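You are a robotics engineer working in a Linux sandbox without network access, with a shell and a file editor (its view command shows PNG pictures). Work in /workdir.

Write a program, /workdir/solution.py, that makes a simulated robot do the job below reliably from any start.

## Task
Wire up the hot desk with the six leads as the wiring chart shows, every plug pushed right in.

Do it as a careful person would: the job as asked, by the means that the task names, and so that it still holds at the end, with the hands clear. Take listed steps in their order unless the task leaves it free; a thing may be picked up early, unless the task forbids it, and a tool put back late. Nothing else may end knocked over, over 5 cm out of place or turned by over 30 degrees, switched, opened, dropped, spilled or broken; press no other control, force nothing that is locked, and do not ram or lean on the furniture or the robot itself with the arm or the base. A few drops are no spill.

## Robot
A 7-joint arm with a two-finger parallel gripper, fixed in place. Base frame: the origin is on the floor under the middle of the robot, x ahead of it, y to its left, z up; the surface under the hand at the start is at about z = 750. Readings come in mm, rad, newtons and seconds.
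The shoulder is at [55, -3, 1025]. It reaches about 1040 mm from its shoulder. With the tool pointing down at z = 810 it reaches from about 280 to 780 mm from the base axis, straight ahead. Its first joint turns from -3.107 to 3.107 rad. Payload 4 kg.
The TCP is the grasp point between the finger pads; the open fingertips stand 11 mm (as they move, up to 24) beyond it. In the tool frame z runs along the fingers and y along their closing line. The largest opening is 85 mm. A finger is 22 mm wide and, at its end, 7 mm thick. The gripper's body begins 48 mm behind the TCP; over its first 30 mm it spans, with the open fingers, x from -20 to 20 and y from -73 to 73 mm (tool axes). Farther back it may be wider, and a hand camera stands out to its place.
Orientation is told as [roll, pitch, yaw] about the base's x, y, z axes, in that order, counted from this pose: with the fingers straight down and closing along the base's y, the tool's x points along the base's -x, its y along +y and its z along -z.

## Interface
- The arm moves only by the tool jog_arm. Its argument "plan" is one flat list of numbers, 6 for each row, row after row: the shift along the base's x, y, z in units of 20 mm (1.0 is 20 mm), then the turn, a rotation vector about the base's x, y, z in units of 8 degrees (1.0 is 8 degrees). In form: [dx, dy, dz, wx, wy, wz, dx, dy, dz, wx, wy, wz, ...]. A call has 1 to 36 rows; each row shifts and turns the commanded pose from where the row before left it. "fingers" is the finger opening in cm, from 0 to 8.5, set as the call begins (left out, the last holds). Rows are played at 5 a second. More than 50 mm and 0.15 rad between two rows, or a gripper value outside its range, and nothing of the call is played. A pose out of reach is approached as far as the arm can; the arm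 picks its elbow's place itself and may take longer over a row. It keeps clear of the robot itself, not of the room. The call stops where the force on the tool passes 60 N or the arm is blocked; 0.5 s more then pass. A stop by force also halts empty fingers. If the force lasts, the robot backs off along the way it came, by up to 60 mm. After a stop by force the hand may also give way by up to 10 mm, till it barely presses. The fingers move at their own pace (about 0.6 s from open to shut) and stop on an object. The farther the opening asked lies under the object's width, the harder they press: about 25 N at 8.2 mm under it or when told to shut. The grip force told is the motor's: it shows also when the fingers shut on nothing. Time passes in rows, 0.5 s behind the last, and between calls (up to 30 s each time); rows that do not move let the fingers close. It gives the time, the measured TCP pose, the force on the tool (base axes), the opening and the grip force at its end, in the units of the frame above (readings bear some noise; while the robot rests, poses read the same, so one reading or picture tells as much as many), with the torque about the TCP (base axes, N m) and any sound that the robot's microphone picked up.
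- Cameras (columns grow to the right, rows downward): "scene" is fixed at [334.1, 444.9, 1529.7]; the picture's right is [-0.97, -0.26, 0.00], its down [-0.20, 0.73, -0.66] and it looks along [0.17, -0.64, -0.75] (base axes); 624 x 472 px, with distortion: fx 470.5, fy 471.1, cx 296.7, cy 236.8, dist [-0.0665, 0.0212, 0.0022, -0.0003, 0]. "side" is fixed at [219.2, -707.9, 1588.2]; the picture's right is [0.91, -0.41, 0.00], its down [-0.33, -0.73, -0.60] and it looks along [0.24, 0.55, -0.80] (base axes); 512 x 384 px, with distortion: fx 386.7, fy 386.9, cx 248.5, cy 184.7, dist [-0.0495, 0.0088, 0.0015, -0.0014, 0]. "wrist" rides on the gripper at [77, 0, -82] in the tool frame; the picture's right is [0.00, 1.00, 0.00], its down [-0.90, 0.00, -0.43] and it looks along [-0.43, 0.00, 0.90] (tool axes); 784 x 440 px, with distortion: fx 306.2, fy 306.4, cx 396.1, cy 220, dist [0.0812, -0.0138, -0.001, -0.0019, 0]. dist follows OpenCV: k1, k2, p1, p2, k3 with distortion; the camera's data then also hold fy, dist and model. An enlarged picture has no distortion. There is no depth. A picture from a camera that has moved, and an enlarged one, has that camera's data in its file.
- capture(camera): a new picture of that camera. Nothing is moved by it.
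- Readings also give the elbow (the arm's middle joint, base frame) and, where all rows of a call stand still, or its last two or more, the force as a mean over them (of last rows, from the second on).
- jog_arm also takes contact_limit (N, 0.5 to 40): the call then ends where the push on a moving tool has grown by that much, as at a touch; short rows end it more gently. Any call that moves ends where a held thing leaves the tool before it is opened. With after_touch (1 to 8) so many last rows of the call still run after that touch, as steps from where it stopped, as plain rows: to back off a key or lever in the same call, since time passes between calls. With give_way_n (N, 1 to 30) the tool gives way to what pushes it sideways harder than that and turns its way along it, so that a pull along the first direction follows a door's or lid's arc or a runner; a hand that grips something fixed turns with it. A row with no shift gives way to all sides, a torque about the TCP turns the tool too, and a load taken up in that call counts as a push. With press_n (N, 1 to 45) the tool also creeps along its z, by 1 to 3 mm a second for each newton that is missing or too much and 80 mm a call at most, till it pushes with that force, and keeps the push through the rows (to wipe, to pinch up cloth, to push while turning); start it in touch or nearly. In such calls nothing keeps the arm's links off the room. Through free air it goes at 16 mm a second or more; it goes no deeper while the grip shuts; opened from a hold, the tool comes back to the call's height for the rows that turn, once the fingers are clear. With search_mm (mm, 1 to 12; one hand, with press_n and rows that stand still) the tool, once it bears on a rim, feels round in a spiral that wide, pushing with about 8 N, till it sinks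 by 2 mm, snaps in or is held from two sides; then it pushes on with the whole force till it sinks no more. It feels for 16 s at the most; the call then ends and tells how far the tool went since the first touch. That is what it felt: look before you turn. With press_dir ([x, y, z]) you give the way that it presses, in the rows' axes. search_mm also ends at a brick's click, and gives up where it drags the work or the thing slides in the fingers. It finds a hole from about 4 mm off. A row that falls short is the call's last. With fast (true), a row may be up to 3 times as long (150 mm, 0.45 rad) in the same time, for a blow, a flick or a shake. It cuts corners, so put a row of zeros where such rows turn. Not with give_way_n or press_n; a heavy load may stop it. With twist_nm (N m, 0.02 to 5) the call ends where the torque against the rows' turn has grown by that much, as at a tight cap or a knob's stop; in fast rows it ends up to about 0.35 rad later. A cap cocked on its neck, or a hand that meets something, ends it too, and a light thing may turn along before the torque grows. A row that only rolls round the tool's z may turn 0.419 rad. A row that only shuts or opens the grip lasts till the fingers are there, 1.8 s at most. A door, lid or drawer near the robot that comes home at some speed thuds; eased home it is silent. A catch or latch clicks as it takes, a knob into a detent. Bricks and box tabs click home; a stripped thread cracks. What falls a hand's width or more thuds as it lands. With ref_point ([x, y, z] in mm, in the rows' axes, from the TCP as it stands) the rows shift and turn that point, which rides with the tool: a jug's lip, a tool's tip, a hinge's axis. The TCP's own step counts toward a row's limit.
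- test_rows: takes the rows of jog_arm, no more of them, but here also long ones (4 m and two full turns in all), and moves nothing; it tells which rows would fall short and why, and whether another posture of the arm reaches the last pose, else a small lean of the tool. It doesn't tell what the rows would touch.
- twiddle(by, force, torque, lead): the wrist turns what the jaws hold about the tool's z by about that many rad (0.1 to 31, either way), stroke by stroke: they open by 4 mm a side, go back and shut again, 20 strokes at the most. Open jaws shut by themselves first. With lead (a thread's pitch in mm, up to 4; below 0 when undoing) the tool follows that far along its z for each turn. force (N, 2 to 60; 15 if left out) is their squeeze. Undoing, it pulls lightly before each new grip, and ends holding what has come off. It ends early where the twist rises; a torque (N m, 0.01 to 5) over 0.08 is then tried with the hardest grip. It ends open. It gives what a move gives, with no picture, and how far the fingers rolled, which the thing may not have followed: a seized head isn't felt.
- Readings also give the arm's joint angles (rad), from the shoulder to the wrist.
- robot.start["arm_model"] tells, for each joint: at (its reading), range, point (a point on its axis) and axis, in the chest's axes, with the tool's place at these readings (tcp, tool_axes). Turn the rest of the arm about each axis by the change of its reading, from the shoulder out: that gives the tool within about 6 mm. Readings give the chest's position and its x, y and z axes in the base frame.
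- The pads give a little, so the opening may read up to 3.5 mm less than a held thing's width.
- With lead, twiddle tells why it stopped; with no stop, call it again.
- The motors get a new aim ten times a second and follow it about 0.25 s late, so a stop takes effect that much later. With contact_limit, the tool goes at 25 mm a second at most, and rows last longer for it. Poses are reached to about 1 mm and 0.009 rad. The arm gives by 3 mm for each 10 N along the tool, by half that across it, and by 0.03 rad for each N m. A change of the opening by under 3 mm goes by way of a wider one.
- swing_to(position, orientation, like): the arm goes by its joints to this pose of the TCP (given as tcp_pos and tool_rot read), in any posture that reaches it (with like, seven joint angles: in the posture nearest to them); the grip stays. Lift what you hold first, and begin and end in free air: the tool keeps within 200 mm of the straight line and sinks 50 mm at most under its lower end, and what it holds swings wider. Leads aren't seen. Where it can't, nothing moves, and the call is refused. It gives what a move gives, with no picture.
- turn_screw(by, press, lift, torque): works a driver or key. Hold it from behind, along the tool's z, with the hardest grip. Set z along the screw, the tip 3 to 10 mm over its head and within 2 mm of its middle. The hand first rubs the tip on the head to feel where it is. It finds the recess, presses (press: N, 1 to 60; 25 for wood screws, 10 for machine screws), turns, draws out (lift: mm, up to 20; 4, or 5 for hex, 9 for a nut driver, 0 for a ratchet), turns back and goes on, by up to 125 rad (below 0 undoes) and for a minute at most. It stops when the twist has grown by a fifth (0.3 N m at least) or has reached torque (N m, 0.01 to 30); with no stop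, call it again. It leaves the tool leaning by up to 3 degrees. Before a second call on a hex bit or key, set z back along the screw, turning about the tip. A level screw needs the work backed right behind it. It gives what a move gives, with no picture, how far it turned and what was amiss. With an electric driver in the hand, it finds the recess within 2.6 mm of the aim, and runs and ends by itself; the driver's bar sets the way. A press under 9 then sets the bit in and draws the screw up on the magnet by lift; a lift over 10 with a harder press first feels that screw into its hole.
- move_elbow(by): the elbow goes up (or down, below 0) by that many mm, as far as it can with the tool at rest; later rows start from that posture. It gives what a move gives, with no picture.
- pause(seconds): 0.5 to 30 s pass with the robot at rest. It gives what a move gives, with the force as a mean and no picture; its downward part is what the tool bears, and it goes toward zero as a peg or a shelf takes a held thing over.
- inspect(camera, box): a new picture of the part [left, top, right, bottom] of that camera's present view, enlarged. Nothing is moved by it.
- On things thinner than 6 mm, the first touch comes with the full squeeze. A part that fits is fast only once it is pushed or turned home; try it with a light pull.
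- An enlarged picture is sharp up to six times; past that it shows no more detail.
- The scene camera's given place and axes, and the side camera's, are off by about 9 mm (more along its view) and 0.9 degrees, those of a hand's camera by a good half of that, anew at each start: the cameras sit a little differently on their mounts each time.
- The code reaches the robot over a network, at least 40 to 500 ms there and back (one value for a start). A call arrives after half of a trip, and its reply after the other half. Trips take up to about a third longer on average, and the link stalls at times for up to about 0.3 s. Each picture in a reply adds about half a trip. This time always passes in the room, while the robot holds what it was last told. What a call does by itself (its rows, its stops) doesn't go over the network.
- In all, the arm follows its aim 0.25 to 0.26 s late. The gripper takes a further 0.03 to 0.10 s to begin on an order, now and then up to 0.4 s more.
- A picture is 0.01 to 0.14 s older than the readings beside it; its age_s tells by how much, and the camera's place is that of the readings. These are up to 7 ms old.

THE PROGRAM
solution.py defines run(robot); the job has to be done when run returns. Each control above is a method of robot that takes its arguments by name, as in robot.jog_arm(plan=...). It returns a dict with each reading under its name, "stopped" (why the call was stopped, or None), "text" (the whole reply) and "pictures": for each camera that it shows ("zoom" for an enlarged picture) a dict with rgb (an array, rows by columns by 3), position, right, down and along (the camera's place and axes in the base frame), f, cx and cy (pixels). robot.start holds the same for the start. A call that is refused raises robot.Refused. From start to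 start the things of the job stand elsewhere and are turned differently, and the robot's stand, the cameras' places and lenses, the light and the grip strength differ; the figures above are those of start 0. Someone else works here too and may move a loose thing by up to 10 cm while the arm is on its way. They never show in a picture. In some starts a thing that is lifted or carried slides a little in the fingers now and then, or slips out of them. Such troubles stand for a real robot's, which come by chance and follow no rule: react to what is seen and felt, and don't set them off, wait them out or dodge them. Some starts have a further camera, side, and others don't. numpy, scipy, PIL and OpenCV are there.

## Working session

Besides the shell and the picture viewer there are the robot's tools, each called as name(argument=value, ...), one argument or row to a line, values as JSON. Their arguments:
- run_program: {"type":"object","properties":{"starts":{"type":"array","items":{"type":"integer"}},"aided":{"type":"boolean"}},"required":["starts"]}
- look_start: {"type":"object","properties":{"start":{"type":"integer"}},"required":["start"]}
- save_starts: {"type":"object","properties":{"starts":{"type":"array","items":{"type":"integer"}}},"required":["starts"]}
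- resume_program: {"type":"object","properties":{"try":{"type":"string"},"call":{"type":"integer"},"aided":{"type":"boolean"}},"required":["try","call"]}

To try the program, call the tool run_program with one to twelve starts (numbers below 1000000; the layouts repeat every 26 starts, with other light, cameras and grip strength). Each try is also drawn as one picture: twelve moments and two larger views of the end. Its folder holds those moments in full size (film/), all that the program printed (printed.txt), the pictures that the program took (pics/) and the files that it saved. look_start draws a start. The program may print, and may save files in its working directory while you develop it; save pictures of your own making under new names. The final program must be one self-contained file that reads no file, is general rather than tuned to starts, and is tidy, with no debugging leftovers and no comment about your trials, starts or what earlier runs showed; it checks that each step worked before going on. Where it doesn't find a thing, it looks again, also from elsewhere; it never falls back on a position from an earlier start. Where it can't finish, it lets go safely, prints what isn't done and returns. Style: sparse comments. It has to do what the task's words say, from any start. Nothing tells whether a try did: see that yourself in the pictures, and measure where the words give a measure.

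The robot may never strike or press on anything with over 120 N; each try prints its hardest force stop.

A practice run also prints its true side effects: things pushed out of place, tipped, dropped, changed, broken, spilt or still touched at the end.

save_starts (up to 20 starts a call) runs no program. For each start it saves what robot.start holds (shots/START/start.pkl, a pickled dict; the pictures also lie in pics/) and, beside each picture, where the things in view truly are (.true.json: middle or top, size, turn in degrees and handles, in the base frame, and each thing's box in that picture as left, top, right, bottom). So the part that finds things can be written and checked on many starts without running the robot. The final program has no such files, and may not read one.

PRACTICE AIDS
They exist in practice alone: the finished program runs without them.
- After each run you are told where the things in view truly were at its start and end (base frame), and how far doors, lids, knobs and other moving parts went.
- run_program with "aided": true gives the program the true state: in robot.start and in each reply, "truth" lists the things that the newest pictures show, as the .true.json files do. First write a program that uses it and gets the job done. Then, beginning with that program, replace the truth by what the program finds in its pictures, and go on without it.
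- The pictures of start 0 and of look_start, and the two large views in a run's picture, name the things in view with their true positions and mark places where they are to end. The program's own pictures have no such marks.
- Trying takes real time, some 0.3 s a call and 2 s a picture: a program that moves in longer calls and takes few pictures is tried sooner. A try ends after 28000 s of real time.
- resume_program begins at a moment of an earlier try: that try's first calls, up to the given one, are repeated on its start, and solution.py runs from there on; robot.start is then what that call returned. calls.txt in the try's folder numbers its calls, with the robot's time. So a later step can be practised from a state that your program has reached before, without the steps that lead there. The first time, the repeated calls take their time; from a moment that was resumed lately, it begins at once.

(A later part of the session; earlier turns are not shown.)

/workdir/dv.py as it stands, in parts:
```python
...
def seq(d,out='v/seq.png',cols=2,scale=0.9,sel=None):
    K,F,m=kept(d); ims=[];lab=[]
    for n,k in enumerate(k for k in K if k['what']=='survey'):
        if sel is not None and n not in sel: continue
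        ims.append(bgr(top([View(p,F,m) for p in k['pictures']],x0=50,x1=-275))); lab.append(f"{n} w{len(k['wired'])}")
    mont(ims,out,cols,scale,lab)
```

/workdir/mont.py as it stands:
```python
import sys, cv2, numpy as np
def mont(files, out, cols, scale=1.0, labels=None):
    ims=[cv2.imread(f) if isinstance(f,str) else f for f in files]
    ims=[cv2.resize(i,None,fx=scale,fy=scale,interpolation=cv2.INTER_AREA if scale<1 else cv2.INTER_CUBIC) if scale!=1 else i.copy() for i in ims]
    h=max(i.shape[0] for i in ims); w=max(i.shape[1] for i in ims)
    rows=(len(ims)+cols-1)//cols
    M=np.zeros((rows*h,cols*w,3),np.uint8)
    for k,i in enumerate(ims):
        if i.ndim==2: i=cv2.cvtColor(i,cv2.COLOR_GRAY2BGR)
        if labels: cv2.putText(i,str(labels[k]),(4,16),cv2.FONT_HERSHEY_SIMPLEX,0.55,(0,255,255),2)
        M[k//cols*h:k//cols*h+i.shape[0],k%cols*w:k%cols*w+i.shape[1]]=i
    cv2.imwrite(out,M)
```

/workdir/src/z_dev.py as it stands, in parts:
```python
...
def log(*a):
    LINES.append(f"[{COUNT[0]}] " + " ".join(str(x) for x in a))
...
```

View /workdir/v/seq.png

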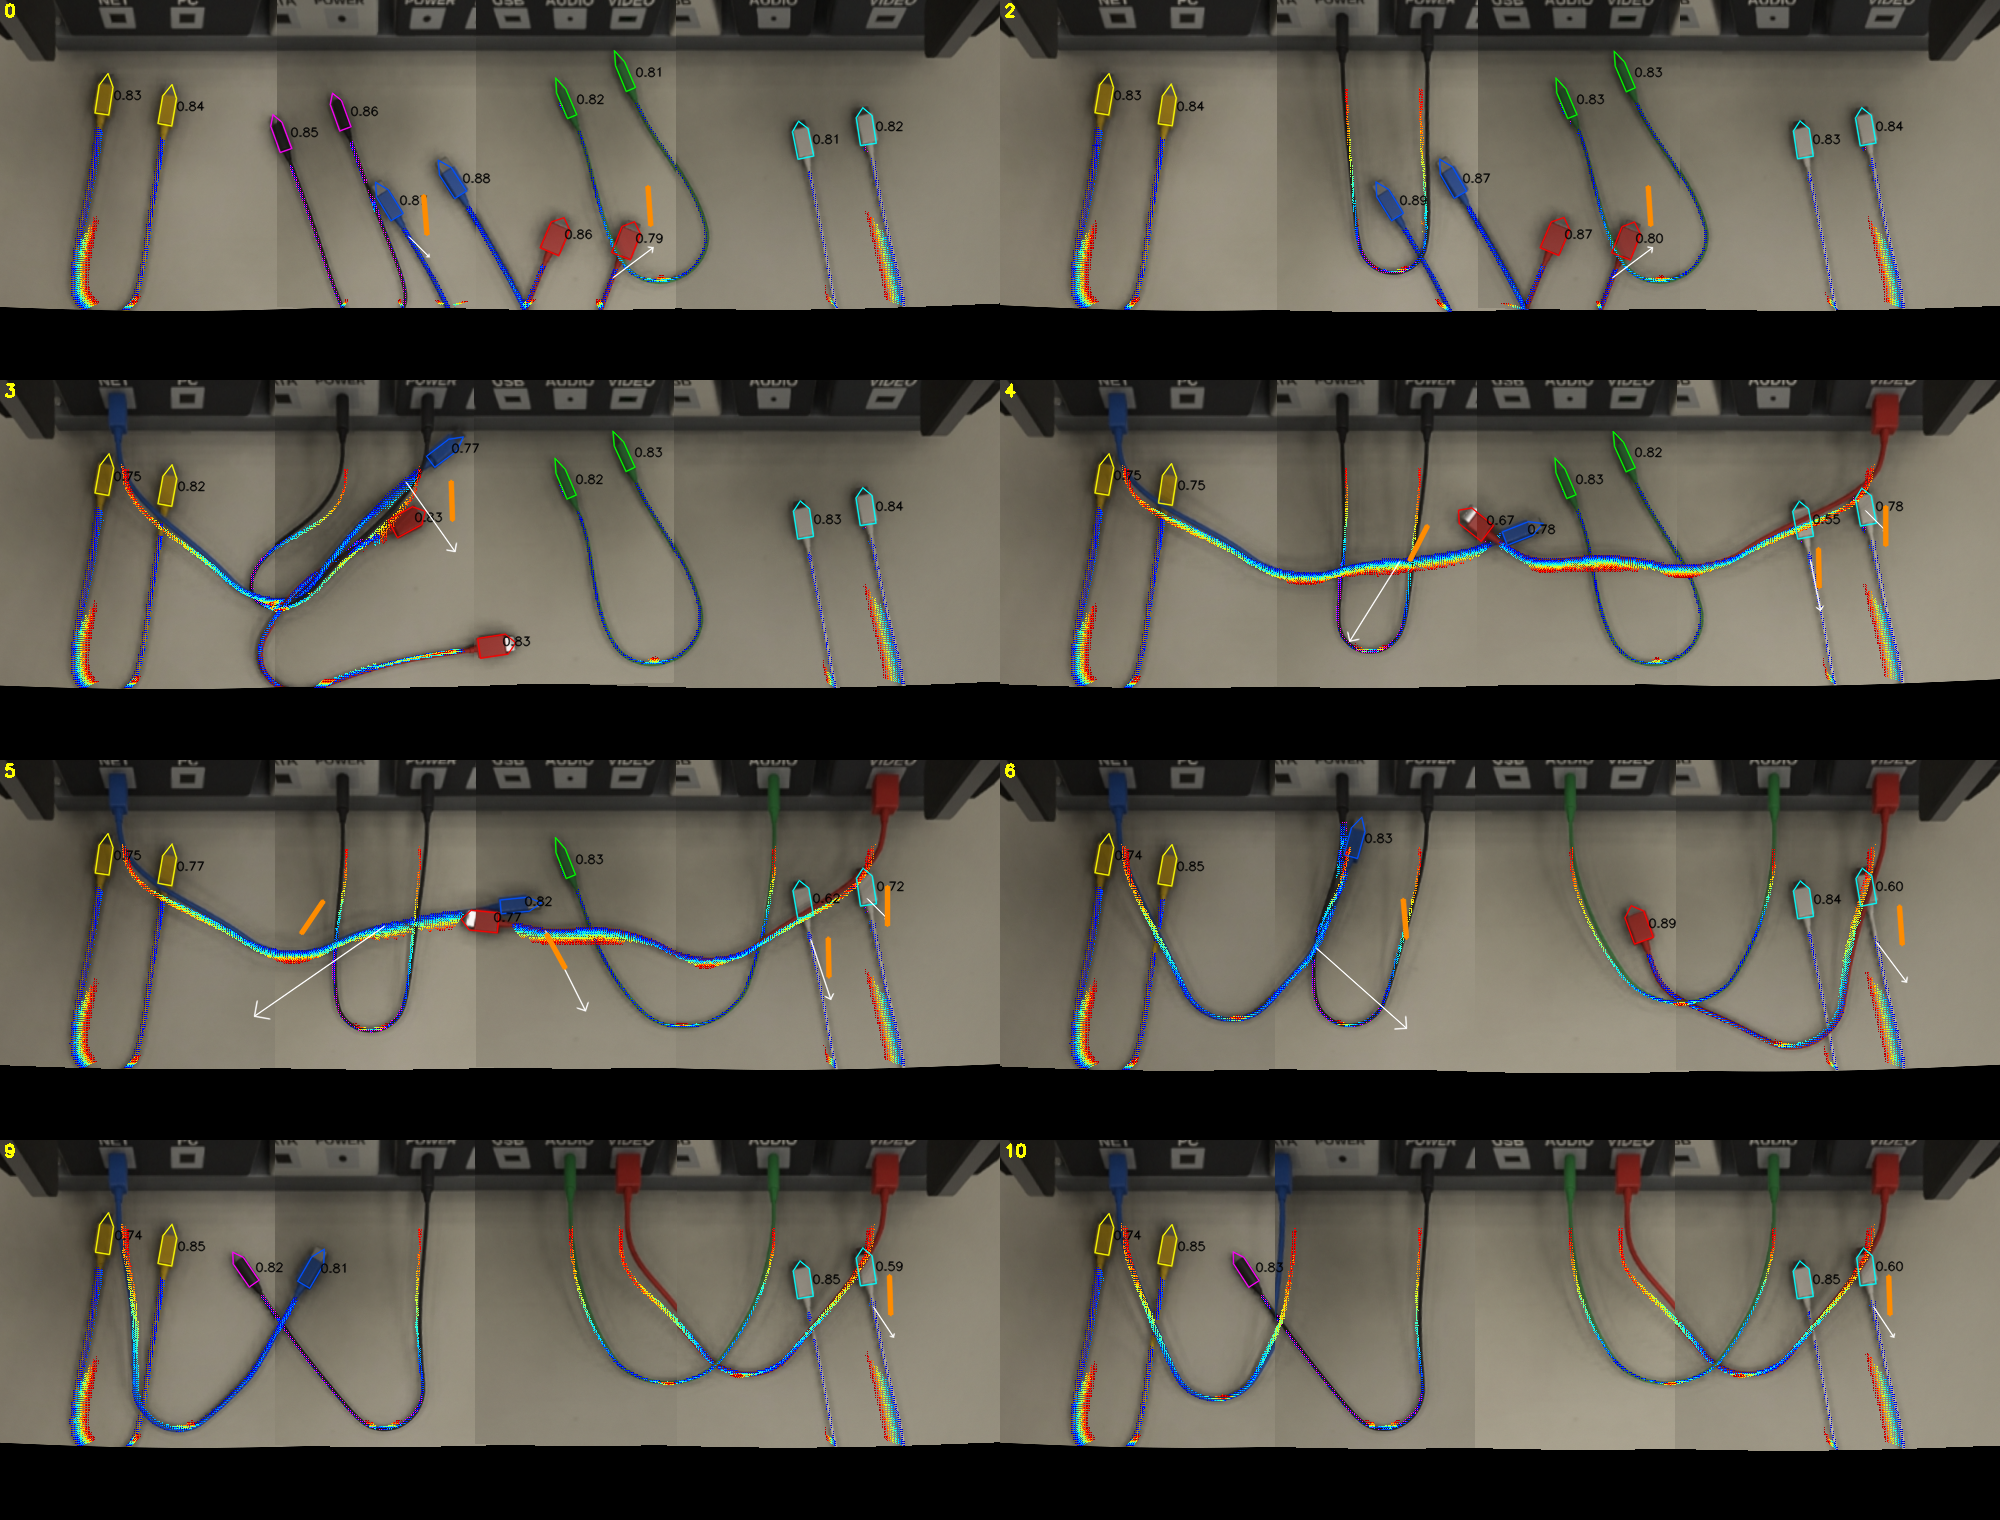

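run_program(
  starts=[0,2,7],
)

```text
start 0: the program ran to its end; ended at 975 s after 458 calls; force stops 0; side effects: none; picture: runs/016_start0/film.png
truly, at the start (base frame, mm): black lead middle [368.0, 60.0, 752.0]; black plug middle [490.0, 22.0, 756.0], turned -122.0 degrees; black plug middle [457.0, -32.0, 756.0], turned -122.0 degrees; blue lead middle [424.0, -58.0, 753.0]; blue plug middle [552.0, -88.0, 756.0], turned -120.0 degrees; blue plug middle [520.0, -144.0, 756.0], turned -120.0 degrees; yellow lead middle [426.0, 177.0, 753.0]; yellow plug middle [551.0, 145.0, 756.0], turned -119.0 degrees; yellow plug middle [521.0, 89.0, 756.0], turned -119.0 degrees; white lead middle [344.0, -503.0, 752.0]; white plug middle [470.0, -477.0, 755.0], turned -93.0 degrees; white plug middle [466.0, -541.0, 755.0], turned -93.0 degrees; green lead middle [402.0, -219.0, 752.0]; green plug middle [533.0, -222.0, 755.0], turned -105.0 degrees; green plug middle [516.0, -284.0, 755.0], turned -105.0 degrees; red lead middle [393.0, -359.0, 753.0]
truly, at the end (base frame, mm): black lead middle [481.0, -49.0, 771.0]; black plug middle [593.0, -51.0, 792.0], turned -90.0 degrees; black plug middle [593.0, -125.0, 792.0], turned -91.0 degrees; blue lead middle [477.0, 72.0, 771.0]; blue plug middle [594.0, 170.0, 792.0], turned -89.0 degrees; blue plug middle [594.0, 1.0, 792.0], turned -90.0 degrees; yellow lead middle [492.0, -32.0, 777.0]; yellow plug middle [594.0, 110.0, 793.0], turned -89.0 degrees; yellow plug middle [594.0, -174.0, 792.0], turned -91.0 degrees; white lead middle [493.0, -353.0, 780.0]; white plug middle [593.0, -225.0, 792.0], turned -90.0 degrees; white plug middle [592.0, -398.0, 792.0], turned -90.0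 degrees; green lead middle [491.0, -348.0, 771.0]; green plug middle [595.0, -275.0, 792.0], turned -90.0 degrees; green plug middle [595.0, -478.0, 792.0], turned -90.0 degrees; red lead middle [486.0, -441.0, 770.0]
[458] wired 12 pulls 3 setbacks 4 out 0 real 1707 {'swing_to': 7.9, 'jog_arm': 1467.1, 'capture': 168.3} t None

start 2: the program ran to its end; ended at 1050 s after 474 calls; force stops 0; side effects: none; picture: runs/016_start2/film.png
truly, at the start (base frame, mm): black lead middle [180.0, 461.0, 752.0]; black plug middle [245.0, 577.0, 756.0], turned -71.0 degrees; black plug middle [266.0, 517.0, 756.0], turned -71.0 degrees; blue lead middle [268.0, 339.0, 753.0]; blue plug middle [340.0, 447.0, 756.0], turned -48.0 degrees; blue plug middle [383.0, 399.0, 756.0], turned -48.0 degrees; yellow lead middle [96.0, 422.0, 753.0]; yellow plug middle [99.0, 552.0, 756.0], turned -16.0 degrees; yellow plug middle [161.0, 535.0, 756.0], turned -16.0 degrees; white lead middle [571.0, -15.0, 752.0]; white plug middle [615.0, 106.0, 755.0], turned -34.0 degrees; white plug middle [667.0, 69.0, 755.0], turned -34.0 degrees; green lead middle [419.0, 222.0, 752.0]; green plug middle [419.0, 353.0, 755.0], turned -14.0 degrees; green plug middle [481.0, 337.0, 755.0], turned -14.0 degrees; red lead middle [477.0, 112.0, 753.0]
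truly, at the end (base frame, mm): black lead middle [319.0, 425.0, 768.0]; black plug middle [384.0, 525.0, 792.0], turned -45.0 degrees; black plug middle [436.0, 472.0, 791.0], turned -45.0 degrees; blue lead middle [224.0, 526.0, 771.0]; blue plug middle [229.0, 682.0, 792.0], turned -45.0 degrees; blue plug middle [349.0, 563.0, 792.0], turned -44.0 degrees; yellow lead middle [300.0, 467.0, 777.0]; yellow plug middle [272.0, 640.0, 792.0], turned -45.0 degrees; yellow plug middle [473.0, 438.0, 792.0], turned -46.0 degrees; white lead middle [487.0, 257.0, 771.0]; white plug middle [507.0, 401.0, 792.0], turned -45.0 degrees; white plug middle [630.0, 279.0, 792.0], turned -45.0 degrees; green lead middle [544.0, 206.0, 773.0]; green plug middle [544.0, 368.0, 792.0], turned -45.0 degrees; green plug middle [688.0, 224.0, 791.0], turned -45.0 degrees; red lead middle [585.0, 178.0, 772.0]
[474] wired 12 pulls 10 setbacks 2 out 0 real 1476 {'swing_to': 6.8, 'jog_arm': 1189.4, 'capture': 208.4} t None

start 7: the program ran to its end; ended at 847 s after 388 calls; force stops 0; side effects: none; picture: runs/016_start7/film.png
truly, at the start (base frame, mm): black lead middle [413.0, -9.0, 752.0]; black plug middle [519.0, 64.0, 756.0], turned -70.0 degrees; black plug middle [541.0, 4.0, 756.0], turned -70.0 degrees; blue lead middle [354.0, -136.0, 754.0]; blue plug middle [453.0, -44.0, 756.0], turned -58.0 degrees; blue plug middle [475.0, -107.0, 756.0], turned -59.0 degrees; yellow lead middle [427.0, 231.0, 753.0]; yellow plug middle [557.0, 241.0, 756.0], turned -100.0 degrees; yellow plug middle [546.0, 178.0, 756.0], turned -100.0 degrees; white lead middle [398.0, -515.0, 752.0]; white plug middle [513.0, -458.0, 755.0], turned -78.0 degrees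; white plug middle [527.0, -520.0, 755.0], turned -78.0 degrees; green lead middle [453.0, -300.0, 755.0]; green plug middle [554.0, -221.0, 755.0], turned -66.0 degrees; green plug middle [580.0, -279.0, 755.0], turned -66.0 degrees; red lead middle [298.0, -207.0, 754.0]
truly, at the end (base frame, mm): black lead middle [471.0, -34.0, 769.0]; black plug middle [593.0, -1.0, 792.0], turned -90.0 degrees; black plug middle [593.0, -75.0, 792.0], turned -91.0 degrees; blue lead middle [475.0, 132.0, 771.0]; blue plug middle [594.0, 220.0, 792.0], turned -90.0 degrees; blue plug middle [595.0, 51.0, 792.0], turned -90.0 degrees; yellow lead middle [491.0, 16.0, 777.0]; yellow plug middle [594.0, 159.0, 793.0], turned -87.0 degrees; yellow plug middle [594.0, -125.0, 792.0], turned -91.0 degrees; white lead middle [479.0, -274.0, 770.0]; white plug middle [592.0, -175.0, 792.0], turned -90.0 degrees; white plug middle [589.0, -346.0, 793.0], turned -95.0 degrees; green lead middle [482.0, -337.0, 767.0]; green plug middle [595.0, -225.0, 792.0], turned -90.0 degrees; green plug middle [595.0, -428.0, 792.0], turned -90.0 degrees; red lead middle [486.0, -399.0, 774.0]
[388] wired 12 pulls 6 setbacks 0 out 1 real 1255 {'swing_to': 8.2, 'jog_arm': 1020.1, 'capture': 162.9} t None
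```

```bash
cd /workdir; cat > lg.sh <<'EOF'
grep -vE "order|take err.*|survey" $1/log.txt | sed -E "s/np.float64//g; s/array//g; s/ +/ /g; s/\[-?[0-9.]+, -?[0-9.]+, -?[0-9.]+, .*\]$//" | cut -c1-${2:-200}
EOF
bash lg.sh runs/016_start0; tail -3 runs/016_start0/calls.txt | cut -c1-200
```

```text
[1] posture 
[13] cal 0.82 [ 606.7 -223.8 749.8] -0.01 [ 6.3 0.3 -9.4] [-0.2 0.1 -0.6] 20 shoulder [-551.2 221. 275. ]
[21] PLUG blue [-55. 137.7] -30 PHONE NET lean 15 opening 23 slack 0
[31] push PHONE NET (0, 0) at [ 0.9 -1.1 -0.5] [-11.3 -2. 4.3] 'snap' 
[42] PLUG blue [-97.9 119.7] -58 OUTLET DATA lean 15 opening 23 slack 0
[50] push OUTLET DATA (0, 0) at [-1.4 -1. -0.6] [-16.4 -1.4 6.2] 'snap' 
[61] PLUG black [-139.4 208.7] -32 DOCK POWER lean 15 opening 21 slack 0
[68] push DOCK POWER (0, 0) at [ 0.6 -1.1 -0.7] [-11.8 -1.6 4.4] 'snap' 
[79] PULL black [-97.5 255.1] 32 {'blue'} {'merit': 11.6, 'move': ([ 0. , 20. , -31.5]), 'back': 0.0, 'goal': ([-97.5, 275.1]), 'yaw': 0} slack 0
[85] dragged [-1.6 0.8 1.6] 11.5 [-0.3 0.8 -0.2]
[97] PLUG black [-95.3 278.1] 37 OUTLET POWER lean 15 opening 21 slack 0
[104] push OUTLET POWER (0, 0) at [ 2.1 -1.3 -0.5] [-10. -1.4 1.4] 'snap' 
[115] PLUG yellow [-86.5 314.6] -28 DOCK LAN lean 15 opening 23 slack 0
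[125] push DOCK LAN (0, 0) at [ 0.4 -1.2 -1. ] [-10.6 0.3 2.5] 'snap' 
[136] PLUG yellow [-48.1 283.1] 26 PHONE PC lean 15 opening 23 slack 0
[142] short: stopped in row 19: the force on the tool changed by as much as was asked; the commanded pose now lies on the row's line, as far along as the tool got [-28.7 336.5 62.2] 
[142] push PHONE PC (0, 0) at [-7.4 1.3 -1.2] [-2.7 -1. 0.6] '' 
[147] short: stopped in row 19: the force on the tool changed by as much as was asked; the commanded pose now lies on the row's line, as far along as the tool got [-29.1 336.2 64.7] 
[147] push PHONE PC (0, 2.5) at [-7.5 1.1 1.4] [-2. -0.4 0.2] '' 
[151] short: stopped in row 19: the force on the tool changed by as much as was asked; the commanded pose now lies on the row's line, as far along as the tool got [-28.9 335.3 58.9] 
[151] push PHONE PC (0, -2.5) at [-7.6 0.3 -4.5] [-0.4 -0.9 0.7] '' 
[155] short: stopped in row 18: the force on the tool changed by as much as was asked; the commanded pose now lies on the row's line, as far along as the tool got [-29.1 336.7 62.9] 
[155] push PHONE PC (2.3, 0) at [-7.5 1.5 -0.4] [-2.7 -1.1 0.1] '' 
[158] short: stopped in row 18: the force on the tool changed by as much as was asked; the commanded pose now lies on the row's line, as far along as the tool got [-26.7 333.7 63.9] 
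[158] push PHONE PC (-2.3, 0) at [-4.9 -1.5 0.6] [-2.5 1.7 2. ] '' 
[165] SETBACK
[173] PLUG yellow [-56. 281.9] 30 PHONE PC lean 15 opening 23 slack 0
[180] short: stopped in row 19: the force on the tool changed by as much as was asked; the commanded pose now lies on the row's line, as far along as the tool got [-28.5 335.6 61.1] 
[180] push PHONE PC (0, 0) at [-6.7 0.7 -1.9] [-3.2 -0.4 0.7] '' 
[185] push PHONE PC (0, 2.5) at [-0.5 -1.2 1.9] [-12.8 0.2 4.1] '' 
[189] short: stopped in row 19: the force on the tool changed by as much as was asked; the commanded pose now lies on the row's line, as far along as the tool got [-28.2 335.1 59.3] 
[189] push PHONE PC (0, -2.5) at [-6.4 0.1 -3.7] [-1.7 -0. 0.9] '' 
[192] short: stopped in row 18: the force on the tool changed by as much as was asked; the commanded pose now lies on the row's line, as far along as the tool got [-28.7 336.7 62.2] 
[192] push PHONE PC (2.3, 0) at [-6.7 1.8 -0.8] [-2.5 -0.9 0.3] '' 
[195] push PHONE PC (-2.3, 0) at [ 0.3 -1.4 1.4] [-15.8 0.6 5.5] '' 
[202] SETBACK
[210] PULL yellow [-57.5 282.2] 30 set() {'merit': 12.3, 'move': ([-20., 10., -30.]), 'back': 0.0, 'goal': ([-77.5, 292.2]), 'yaw': 0} slack 0
[216] dragged [-1.9 0.8 1. ] 14.5 [ 0.6 -0.7 -0.2]
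[228] PLUG yellow [-76.5 290.8] 43 PHONE PC lean 15 opening 23 slack 0
[235] push PHONE PC (0, 0) at [-2.1 -0.8 1.1] [-17.4 -3. 7.5] '' 
[241] push PHONE PC (0, 2.5) at [-2. -0.8 1.1] [-18.3 -2.5 4.8] '' 
[244] short: stopped in row 17: the force on the tool changed by as much as was asked; the commanded pose now lies on the row's line, as far along as the tool got [-30.8 335.2 59. ] 
[244] push PHONE PC (0, -2.5) at [-8.8 -0.1 -4. ] [-1.8 -1.2 0.9] '' 
[247] short: stopped in row 16: the force on the tool changed by as much as was asked; the commanded pose now lies on the row's line, as far along as the tool got [-30.9 336.7 62.3] 
[247] push PHONE PC (2.3, 0) at [-8.8 1.6 -0.7] [-1.2 -0.2 0.3] '' 
[251] push PHONE PC (-2.3, 0) at [-1.7 -1.1 0.9] [-16.8 -0.7 8.4] '' 
[258] SETBACK
[266] PLUG red [ -97.5 -191.6] -13 MONITOR VIDEO lean 20 opening 29 slack 0
[273] push MONITOR VIDEO (0, 0) at [-0.1 -1.5 -1.4] [-12.8 3.9 0.1] 'snap' 
[284] PLUG red [ -75.8 -136.7] 44 DOCK VIDEO lean 15 opening 29 slack 0
[292] push DOCK VIDEO (0, 0) at [ 2.5 -1.4 -0.3] [-13.1 2.2 2.7] 'snap' 
[303] PLUG green [-91.8 -58.2] -16 SPEAKER AUDIO lean 20 opening 19 slack 0
[310] push SPEAKER AUDIO (0, 0) at [ 0.7 -1.2 0.1] [-12.2 2.2 0.6] 'snap' 
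[321] PLUG green [-72.1 0.9] 42 DOCK AUDIO lean 15 opening 19 slack 0
[327] push DOCK AUDIO (0, 0) at [ 2.7 -1.5 -0.7] [-8.2 -1.2 1.1] 'snap' 
[338] PLUG white [-136.3 -252. ] -4 DOCK USB lean 15 opening 25 slack 0
[345] push DOCK USB (0, 0) at [ 0.6 -0.9 -0.4] [-14.1 0.2 4.6] 'snap' 
[356] PLUG white [-110.1 -362.3] -54 READER USB lean 20 opening 25 slack 0
[363] push READER USB (0, 0) at [-0.3 -1.1 0.2] [-13.7 2.5 3.5] 'snap' 
[374] PLUG yellow [-67. 294.2] 36 PHONE PC lean 15 opening 23 slack 0
[380] push PHONE PC (0, 0) at [-1.2 -1.1 1. ] [-15.3 -2.3 7.1] '' 
[383] push PHONE PC (0, 2.5) at [-1.1 -0.8 1.2] [-14.3 -2.6 5. ] '' 
[387] short: stopped in row 18: the force on the tool changed by as much as was asked; the commanded pose now lies on the row's line, as far along as the tool got [-28.7 334.1 60.1] 
[387] push PHONE PC (0, -2.5) at [-7.4 -1.1 -2.8] [-2.4 0.2 -0.1] '' 
[390] short: stopped in row 18: the force on the tool changed by as much as was asked; the commanded pose now lies on the row's line, as far along as the tool got [-29.5 336.8 61.5] 
[390] push PHONE PC (2.3, 0) at [-8.2 1.8 -1.4] [-2.6 -1. -0.5] '' 
[393] push PHONE PC (-2.3, 0) at [ 0.4 -1.4 0.3] [-15.5 0.8 8. ] '' 
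[400] SETBACK
[408] PULL yellow [-68.9 294. ] 37 set() {'merit': 17.4, 'move': ([-50., 10., -37.]), 'back': 0.0, 'goal': ([-118.9, 304. ]), 'yaw': 0} slack 0
[414] dragged [2. 0.6 1. ] 14.5 [0.1 0.3 0.2]
[426] PLUG yellow [-93.2 289.4] 43 PHONE PC lean 15 opening 23 slack 0
[433] push PHONE PC (0, 0) at [ 0.6 -1. 0.1] [-12. -2.8 1.5] '' 
[438] push PHONE PC (0, 2.5) at [ 0.7 -0.9 0.6] [-11.2 -0.4 0.4] '' 
[441] short: stopped in row 17: the force on the tool changed by as much as was asked; the commanded pose now lies on the row's line, as far along as the tool got [-30.8 336.5 60. ] 
[441] push PHONE PC (0, -2.5) at [-9.5 1.6 -3.3] [-2.8 0.9 0.5] '' 
[444] short: stopped in row 17: the force on the tool changed by as much as was asked; the commanded pose now lies on the row's line, as far along as the tool got [-31. 336.6 62.8] 
[444] push PHONE PC (2.3, 0) at [-9.6 1.5 -0.5] [-2.7 -0.2 1.3] '' 
[447] push PHONE PC (-2.3, 0) at [ 3. -1.4 -0.5] [-9.5 0.9 0.9] 'snap' 
[458] wired 12 pulls 3 setbacks 4 out 0 real 1707 {'swing_to': 7.9, 'jog_arm': 1467.1, 'capture': 168.3} t None
456 972.1 s capture
457 974.7 s jog_arm
458 974.9 s capture
```

View /workdir/runs/016_start7/film.png

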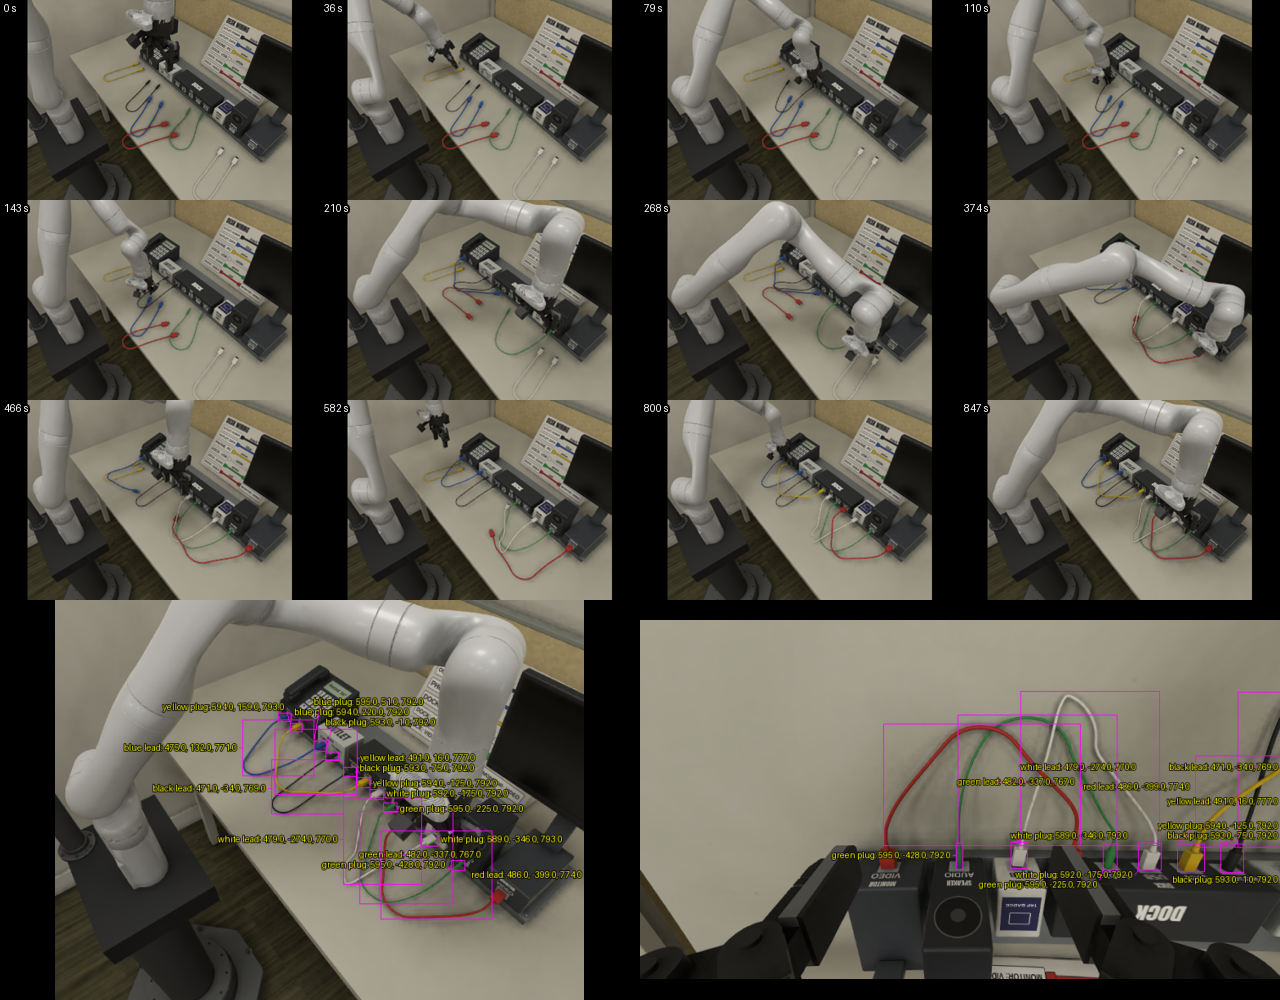

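```bash
cd /workdir; cat > lg.sh <<'EOF'
grep -vE "order|take err.*|survey|changed by as much" $1/log.txt | sed -E "s/np.float64//g; s/array//g; s/ +/ /g; s/\[-?[0-9.]+, -?[0-9.]+, -?[0-9.]+, .*\]$//; s/'(merit|move|back|goal|yaw)'://g; s/ slack 0//; s/opening/op/; s/ \(0, 0\) at//" | cut -c1-${2:-200}
EOF
bash lg.sh runs/016_start2; bash lg.sh runs/016_start7; grep -E "survey" runs/016_start0/log.txt | cut -c1-14 | tr '\n' ' '; python3 -c "
from dv import *
seq('runs/016_start0',cols=3,scale=0.62)"
```

```text
[1] posture 
[13] cal 0.87 [517.1 411.8 749.9] 45.02 [-2.7 4.3 1.8] [0. 0.4 0. ] 22 shoulder [-618.5 28.7 275. ]
[21] PLUG blue [-101.1 151. ] 0 PHONE NET lean 15 op 23
[27] push PHONE NET [ 0.9 0.1 -0.5] [-12.4 -3.7 4.1] 'snap' 
[38] PLUG blue [-112.2 141.8] -62 OUTLET DATA lean 15 op 23
[47] push OUTLET DATA [-1.1 -0.2 -0.3] [-17.9 -2.2 5.3] 'snap' 
[58] PULL black [-101.2 251.7] -27 {'blue'} { 3.9,  ([ -10., -110., 0.]),  90.0,  ([-123.6, 175.5]),  -3}
[64] dragged [ 0.6 0.1 -0.1] 2.9 [-0.8 0.7 -0.2]
[76] PLUG black [-108.5 179.9] -20 DOCK POWER lean 15 op 21
[83] push DOCK POWER [ 1.3 -0.3 -1.6] [-13.9 -0.9 2.4] 'snap' 
[94] PLUG black [-95.1 289.7] 27 OUTLET POWER lean 15 op 21
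[104] push OUTLET POWER [ 1.5 -0.4 -0.9] [-11.7 -2.5 0.3] 'snap' 
[115] PULL yellow [-165.7 338.5] 28 {'blue'} { 6.3,  ([-50. , 20. , -28.5]),  37.0,  ([-211. , 340.4]),  -1}
[121] dragged [-0.4 0.3 1.5] 3.8 [0.1 0.1 0.1]
[133] PLUG yellow [-212.6 341.8] 7 DOCK LAN lean 15 op 23
[140] push DOCK LAN [ 0. -0. 0.2] [-13.8 -0.9 2.2] 'snap' 
[151] PLUG yellow [-180.1 353.2] 74 PHONE PC lean 15 op 23
[161] push PHONE PC [ 1. -0.1 -0.5] [-10.1 -2.5 3.5] 'snap' 
[172] PLUG red [-113.8 -210.1] 3 MONITOR VIDEO lean 15 op 29
[177] short: stopped in row 8: the held thing left the tool; the commanded pose is now the measured one [ -87.6 -212.3 90. ] 
[180] SETBACK
[188] PLUG red [-112. -209.9] 2 MONITOR VIDEO lean 15 op 29
[194] push MONITOR VIDEO [ 1.3 -0.7 -0.3] [-11.5 2.6 0.8] 'snap' 
[205] PLUG red [-103.7 -147. ] 50 DOCK VIDEO lean 15 op 29
[215] push DOCK VIDEO [ 1.5 -0.7 -0.3] [-9.4 0.9 2.2] 'snap' 
[226] PLUG green [-79.1 -27. ] 32 SPEAKER AUDIO lean 20 op 19
[234] push SPEAKER AUDIO [-11.7 -1.1 -3.4] [-2.4 0.4 0.1] '' 
[237] push SPEAKER AUDIO (0, 2.5) at [-4.4 -1. -5.6] [-20.9 3.5 -3.7] '' 
[244] push SPEAKER AUDIO (0, -2.5) at [-1.2 -2. -7.9] [-16.8 2.2 -1.9] '' 
[248] push SPEAKER AUDIO (2.3, 0) at [ 0.2 2.6 -2.5] [-13.8 2.8 -0.4] '' 
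[254] push SPEAKER AUDIO (-2.3, 0) at [ 0.9 -3.6 -1. ] [-12.9 1.5 1.6] '' 
[261] SETBACK
[269] PULL green [ -23.4 -279.2] -34 {'black'} { 10.5,  ([-60., 10., 34.]),  16.0,  ([ -80.7, -260.3]),  0}
[284] PULL green [ -22.8 -279.5] -33 {'black'} { 15.5,  ([-60., 50., 33.]),  16.0,  ([ -80.3, -220.8]),  0}
[299] PULL green [ -22.6 -279.2] -34 {'black'} { 20.9,  ([-100. , 40. , 34.5]),  16.0,  ([-119.8, -230.2]),  0}
[314] PULL white [-147.4 -284.8] 8 {'red'} { 5.9,  ([-40. , -20. , -8.5]),  37.0,  ([-186.8, -309.1]),  2}
[320] dragged [1. 0.1 3.1] 3.1 [-0.4 0.1 0.7]
[332] PLUG white [-184.6 -306.8] 0 DOCK USB lean 15 op 25
[340] push DOCK USB [0.1 0. 0.2] [-12.8 -0.8 4. ] 'snap' 
[351] PLUG white [-136.7 -332.3] -58 READER USB lean 20 op 25
[361] push READER USB [-0.1 -0.5 -0.4] [-11.5 1.1 1.8] 'snap' 
[372] PULL green [ -22.7 -266. ] -37 set() { 21.0,  ([-30., -30., 37.]),  16.0,  ([ -49.5, -286.4]),  0}
[387] PULL green [ -22.1 -265.6] -40 set() { 25.6,  ([-30., 10., 40.]),  16.0,  ([ -48.4, -245.3]),  0}
[402] PULL green [ -21.7 -265.8] -42 set() { 28.6,  ([-140., -120., 0.]),  37.0,  ([-158.6, -381.7]),  -34}
[408] dragged [33.5 29. 2.6] 2.1 [3.5 0.1 0.2]
[420] PLUG green [-102.1 37.1] 77 DOCK AUDIO lean 15 op 19
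[426] push DOCK AUDIO [ 0.4 -0.5 -1.6] [-18.2 -0.2 4.4] 'snap' 
[437] PULL green [-144.7 -331.7] -90 {'red'} { 10.6,  ([ 0., -20., 90.]),  0.0,  ([-144.7, -351.7]),  0}
[444] dragged [0.7 2. 1.6] 10.0 [0.1 0.4 0. ]
[456] PLUG green [-138.7 -350.3] -42 SPEAKER AUDIO lean 20 op 19
[463] push SPEAKER AUDIO [ 1.5 -0.3 -1.7] [-12.4 1.1 -0.3] 'snap' 
[474] wired 12 pulls 10 setbacks 2 out 0 real 1476 {'swing_to': 6.8, 'jog_arm': 1189.4, 'capture': 208.4} t None
[1] posture 
[13] cal 0.79 [ 606.9 -175.1 749.9] -0.0 [4.8 3.2 2.3] [-0.1 -0.1 0.2] 18 shoulder [-548.8 170. 274.9]
[21] PLUG black [-65.4 179.7] 20 DOCK POWER lean 15 op 21
[30] push DOCK POWER [ 1. 0.4 -0.8] [-12.1 0.4 2.8] 'snap' 
[41] PLUG black [-86.1 240.2] 24 OUTLET POWER lean 15 op 21
[49] push OUTLET POWER [0.6 0.3 0.4] [-11.1 1.2 2.5] 'snap' 
[60] PLUG blue [-154.9 130.3] 33 PHONE NET lean 15 op 23
[68] push PHONE NET [ 0.8 0.1 -0.3] [-11.6 -1.6 3.8] 'snap' 
[79] PLUG green [ -26.7 -104.4] 24 SPEAKER AUDIO lean 20 op 19
[86] push SPEAKER AUDIO [ 1.8 -0.1 -0.4] [-11.1 3. 1.3] 'snap' 
[97] PLUG green [-53.7 -45.6] 24 DOCK AUDIO lean 15 op 19
[105] push DOCK AUDIO [ 1.7 0.2 -1.1] [-13.4 -1.9 1.5] 'snap' 
[116] PLUG white [ -93.5 -282.9] 10 DOCK USB lean 15 op 25
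[124] push DOCK USB [-0.4 -0.2 -0.2] [-16.3 3.2 4.4] 'snap' 
[135] PLUG white [ -85.6 -319.3] -62 READER USB lean 20 op 25
[143] push READER USB [ 0.4 -0.1 0.3] [-13.7 2.7 1.9] 'snap' 
[154] PLUG red [-219.3 42.9] -84 MONITOR VIDEO lean 15 op 29
[162] push MONITOR VIDEO [ 0.8 -0.2 -0.6] [-12.5 4.6 1.1] 'snap' 
[173] PULL blue [-42.7 146.5] -27 set() { -6.5,  ([-30., 130., 0.]),  136.0,  ([-94.8, 254.6]),  -40}
[179] dragged [ 1.2 -0.9 1.2] 3.6 [-0.1 0.3 -0.2]
[191] PULL blue [-155.3 220.3] -57 {'black'} { 13.4,  ([-60., 30., 57.]),  37.0,  ([-198.6, 279.4]),  -3}
[198] dragged [ 1.6 -1. -0.1] 3.6 [ 1.1 -0.4 0.3]
[210] PLUG blue [-177.9 223.3] -60 OUTLET DATA lean 15 op 23
[217] push OUTLET DATA [ 0.2 0.4 -0.5] [-14.4 -0.3 4.2] 'snap' 
[228] PULL red [-127.2 -45.3] 27 {'white'} { -0.2,  ([ 50., -60., -27.]),  57.0,  ([ -76.2, -113.7]),  19}
[234] dragged [2.1 1.9 3.2] 4.4 [0.3 3.4 3. ]
[246] PULL red [-112. -74.2] 38 {'green', 'white'} { -17.2,  ([-70., 40., 0.]),  95.0,  ([-168.9, -57.4]),  22}
[252] dragged [ 47.6 -24.5 0.8] 3.5 [2. 0.3 0.7]
[264] CAME OUT {'DOCK USB'}
[264] PULL white [-39.2 -24.1] 27 {'green'} { 9.3,  ([-50., 30., -27.]),  37.0,  ([-84.1, -11.7]),  -2}
[270] dragged [ 1.3 -0.1 1. ] 2.9 [ 0.1 -0.1 0. ]
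[282] PLUG white [-83.7 4.2] 22 DOCK USB lean 15 op 25
[288] push DOCK USB [-0.6 -0.2 0.1] [-17.1 1.4 7.2] 'snap' 
[299] PULL red [-194.9 -94.4] 67 {'white'} { -3.4,  ([ -40., -120., 0.]),  52.0,  ([-236. , -213.8]),  68}
[305] dragged [-0.1 -0.1 1.5] 3.7 [ 0.2 -0.1 -0.1]
[317] PLUG red [-228.5 -216.4] 57 DOCK VIDEO lean 15 op 29
[323] push DOCK VIDEO [-1.2 -0.3 -0.3] [-17.1 3.2 4.2] 'snap' 
[334] PLUG yellow [-60.5 353.2] -8 DOCK LAN lean 15 op 23
[344] push DOCK LAN [ 2. -0.3 -0.4] [-10.9 2. 3.1] 'snap' 
[355] PLUG yellow [-82. 301.2] 42 PHONE PC lean 15 op 23
[361] push PHONE PC [-2. 0.2 0.4] [-16.1 -0.6 5.6] '' 
[368] push PHONE PC (0, 2.5) at [-1.9 -0.2 0.4] [-15.2 0.4 1.6] '' 
[373] push PHONE PC (0, -2.5) at [-7. 0.3 -0.1] [ 0.2 -1. 2.2] '' 
[377] push PHONE PC (2.3, 0) at [ 0.5 0.6 -0.5] [-13.5 -2.9 3.7] 'snap' 
[388] wired 12 pulls 6 setbacks 0 out 1 real 1255 {'swing_to': 8.2, 'jog_arm': 1020.1, 'capture': 162.9} t None
[21] survey 0  [42] survey 1  [61] survey 2  [79] survey 3  [97] survey 4  [115] survey 5 [136] survey 6 [173] survey 7 [210] survey 8 [228] survey 9 [266] survey 1 [284] survey 1 [303] survey 1 [321] survey 1 [338] survey 1 [356] survey 1 [374] survey 1 [408] survey 1 [426] survey 1 [458] survey 1 
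```

View /workdir/v/seq.png

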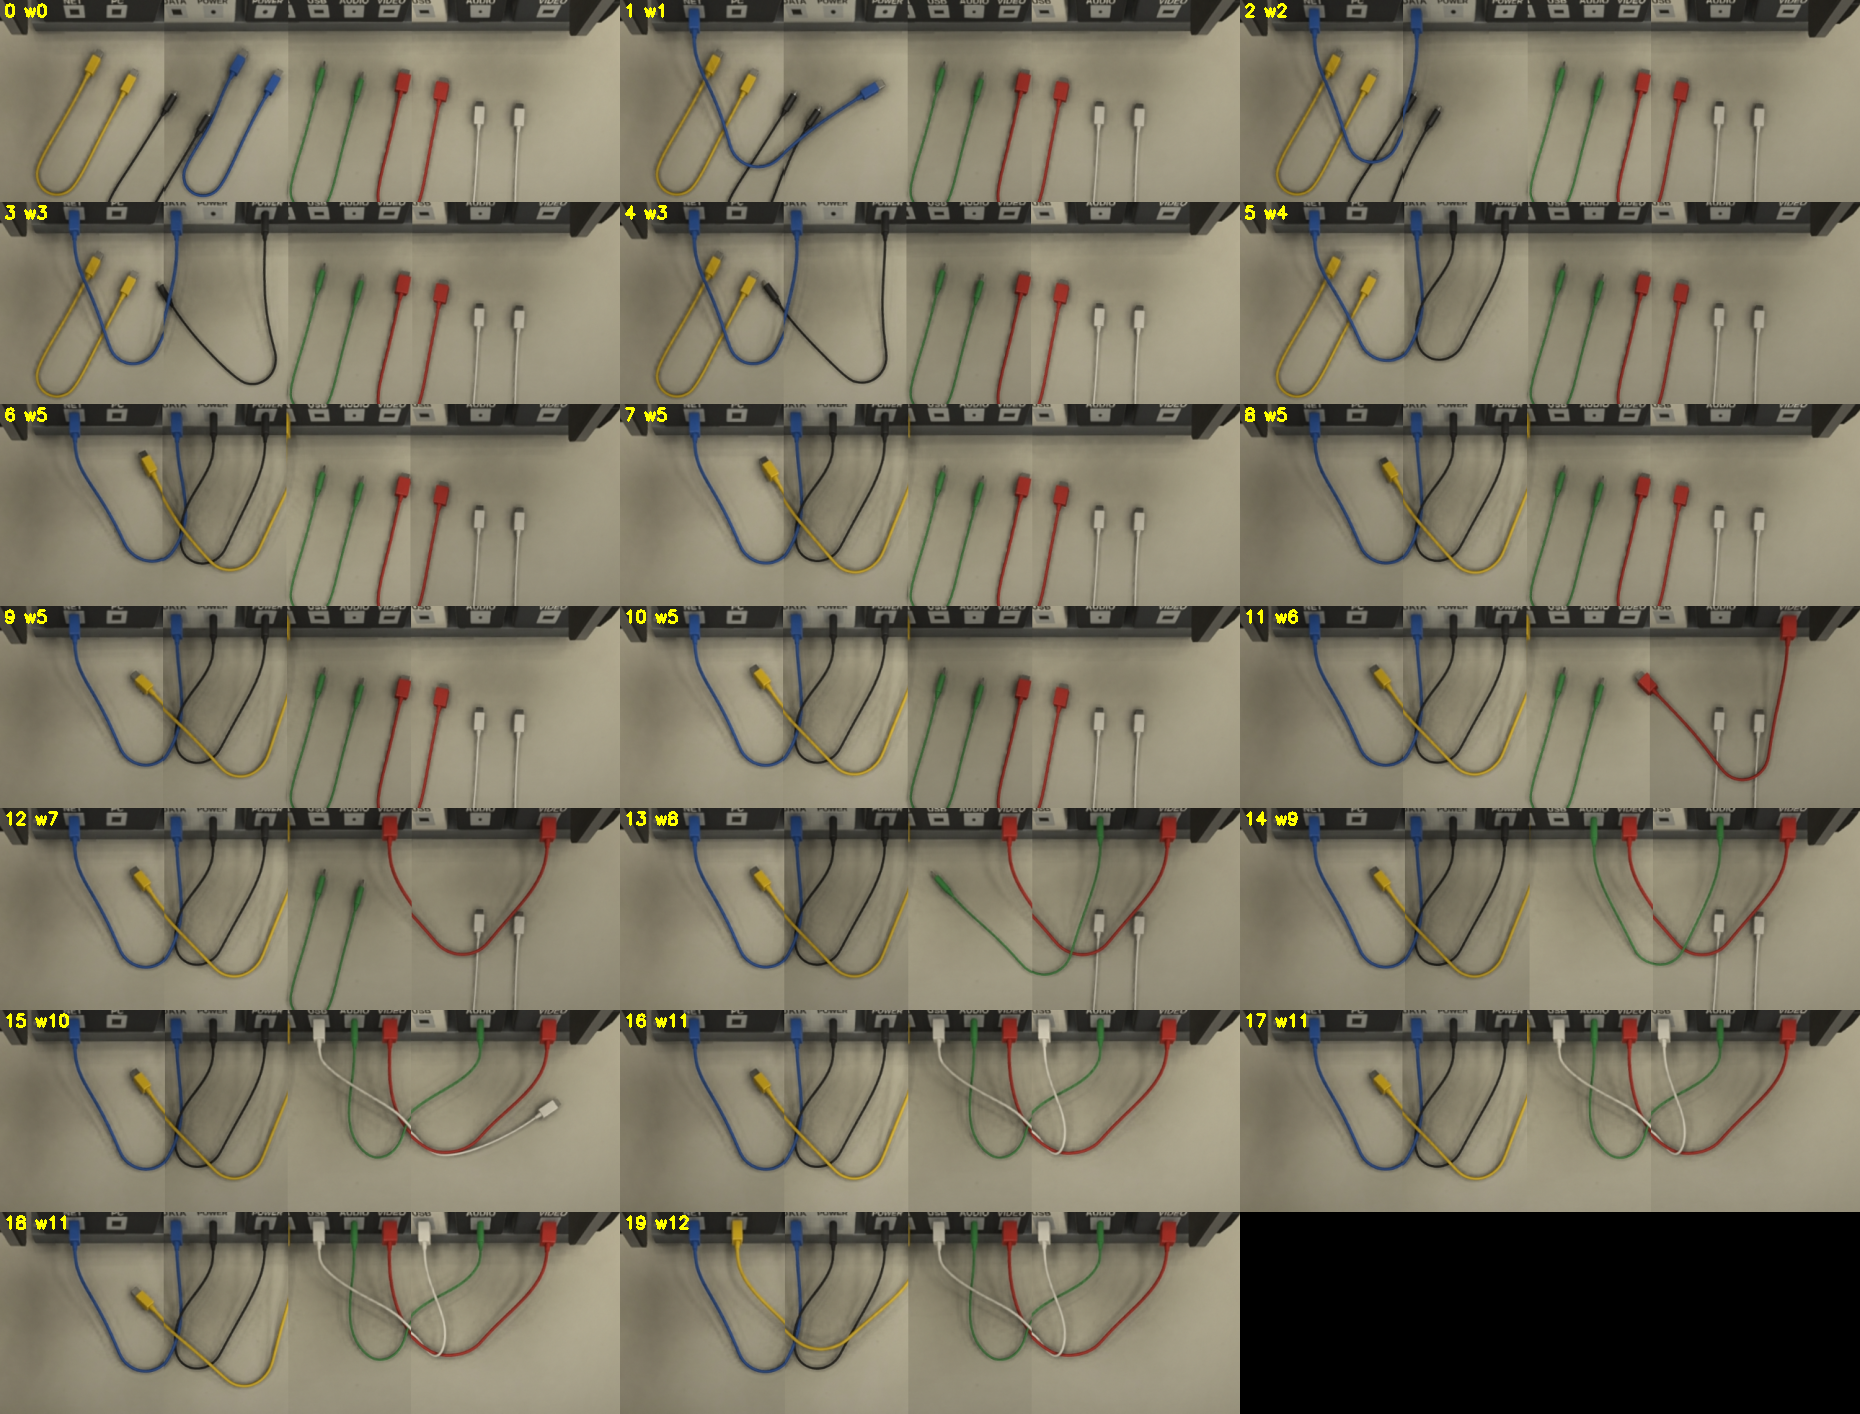

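```bash
cd /workdir; python3 -c "
from dv import *
seq('runs/016_start7',cols=3,scale=0.62,sel=range(2,20))
seq('runs/016_start2','v/seq2.png',cols=3,scale=0.62,sel=[10,11,12,15,16,17,20,21,22,23,24])"; grep -A3 -E "^\[(226|269|372)\] PU|^\[226\] PL" runs/016_start2/log.txt | cut -c1-220
```

```text
[226] PLUG green [-79.1 -27. ] 32 SPEAKER AUDIO lean 20 opening 19 slack 0
[230] take err [ 0.9 -0.3 -0.3] open 10.0 of 10 [-0.3  0.   2.2]
[234] short: stopped in row 16: the force on the tool changed by as much as was asked; the commanded pose now lies on the row's line, as far along as the tool got [ -33.8 -254.2   60.9] [0.68, 0.98, 0.83, 1.42, 2.02, -0.
[234] push SPEAKER AUDIO (0, 0) at [-11.7  -1.1  -3.4] [-2.4  0.4  0.1] '' [0.7, 1.0, 0.8, 1.4, 2.0, -1.0, 1.3]
--
[269] PULL green [ -23.4 -279.2] -34 {'black'} {'merit': 10.5, 'move': array([-60.,  10.,  34.]), 'back': 16.0, 'goal': array([ -80.7, -260.3]), 'yaw': 0} slack 0
[273] take err [ 0.5 -0.7 -0.3] open 2.9 of 10 [-1.1  0.7  4.4]
[284] survey 13 white:[(-135,-347,7,0.8),(-147,-284,8,0.4)] green:[(-113,21,60,0.78),(-22,-279,-33,0.68)]
[284] order ['green', 'white'] looks 0
--
[372] PULL green [ -22.7 -266. ] -37 set() {'merit': 21.0, 'move': array([-30., -30.,  37.]), 'back': 16.0, 'goal': array([ -49.5, -286.4]), 'yaw': 0} slack 0
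[376] take err [ 1.2 -0.2 -0.4] open 4.4 of 10 [-0.7  0.6  2.4]
[387] survey 19 green:[(-104,37,78,0.76),(-22,-265,-40,0.73)]
[387] order ['green'] looks 0
```

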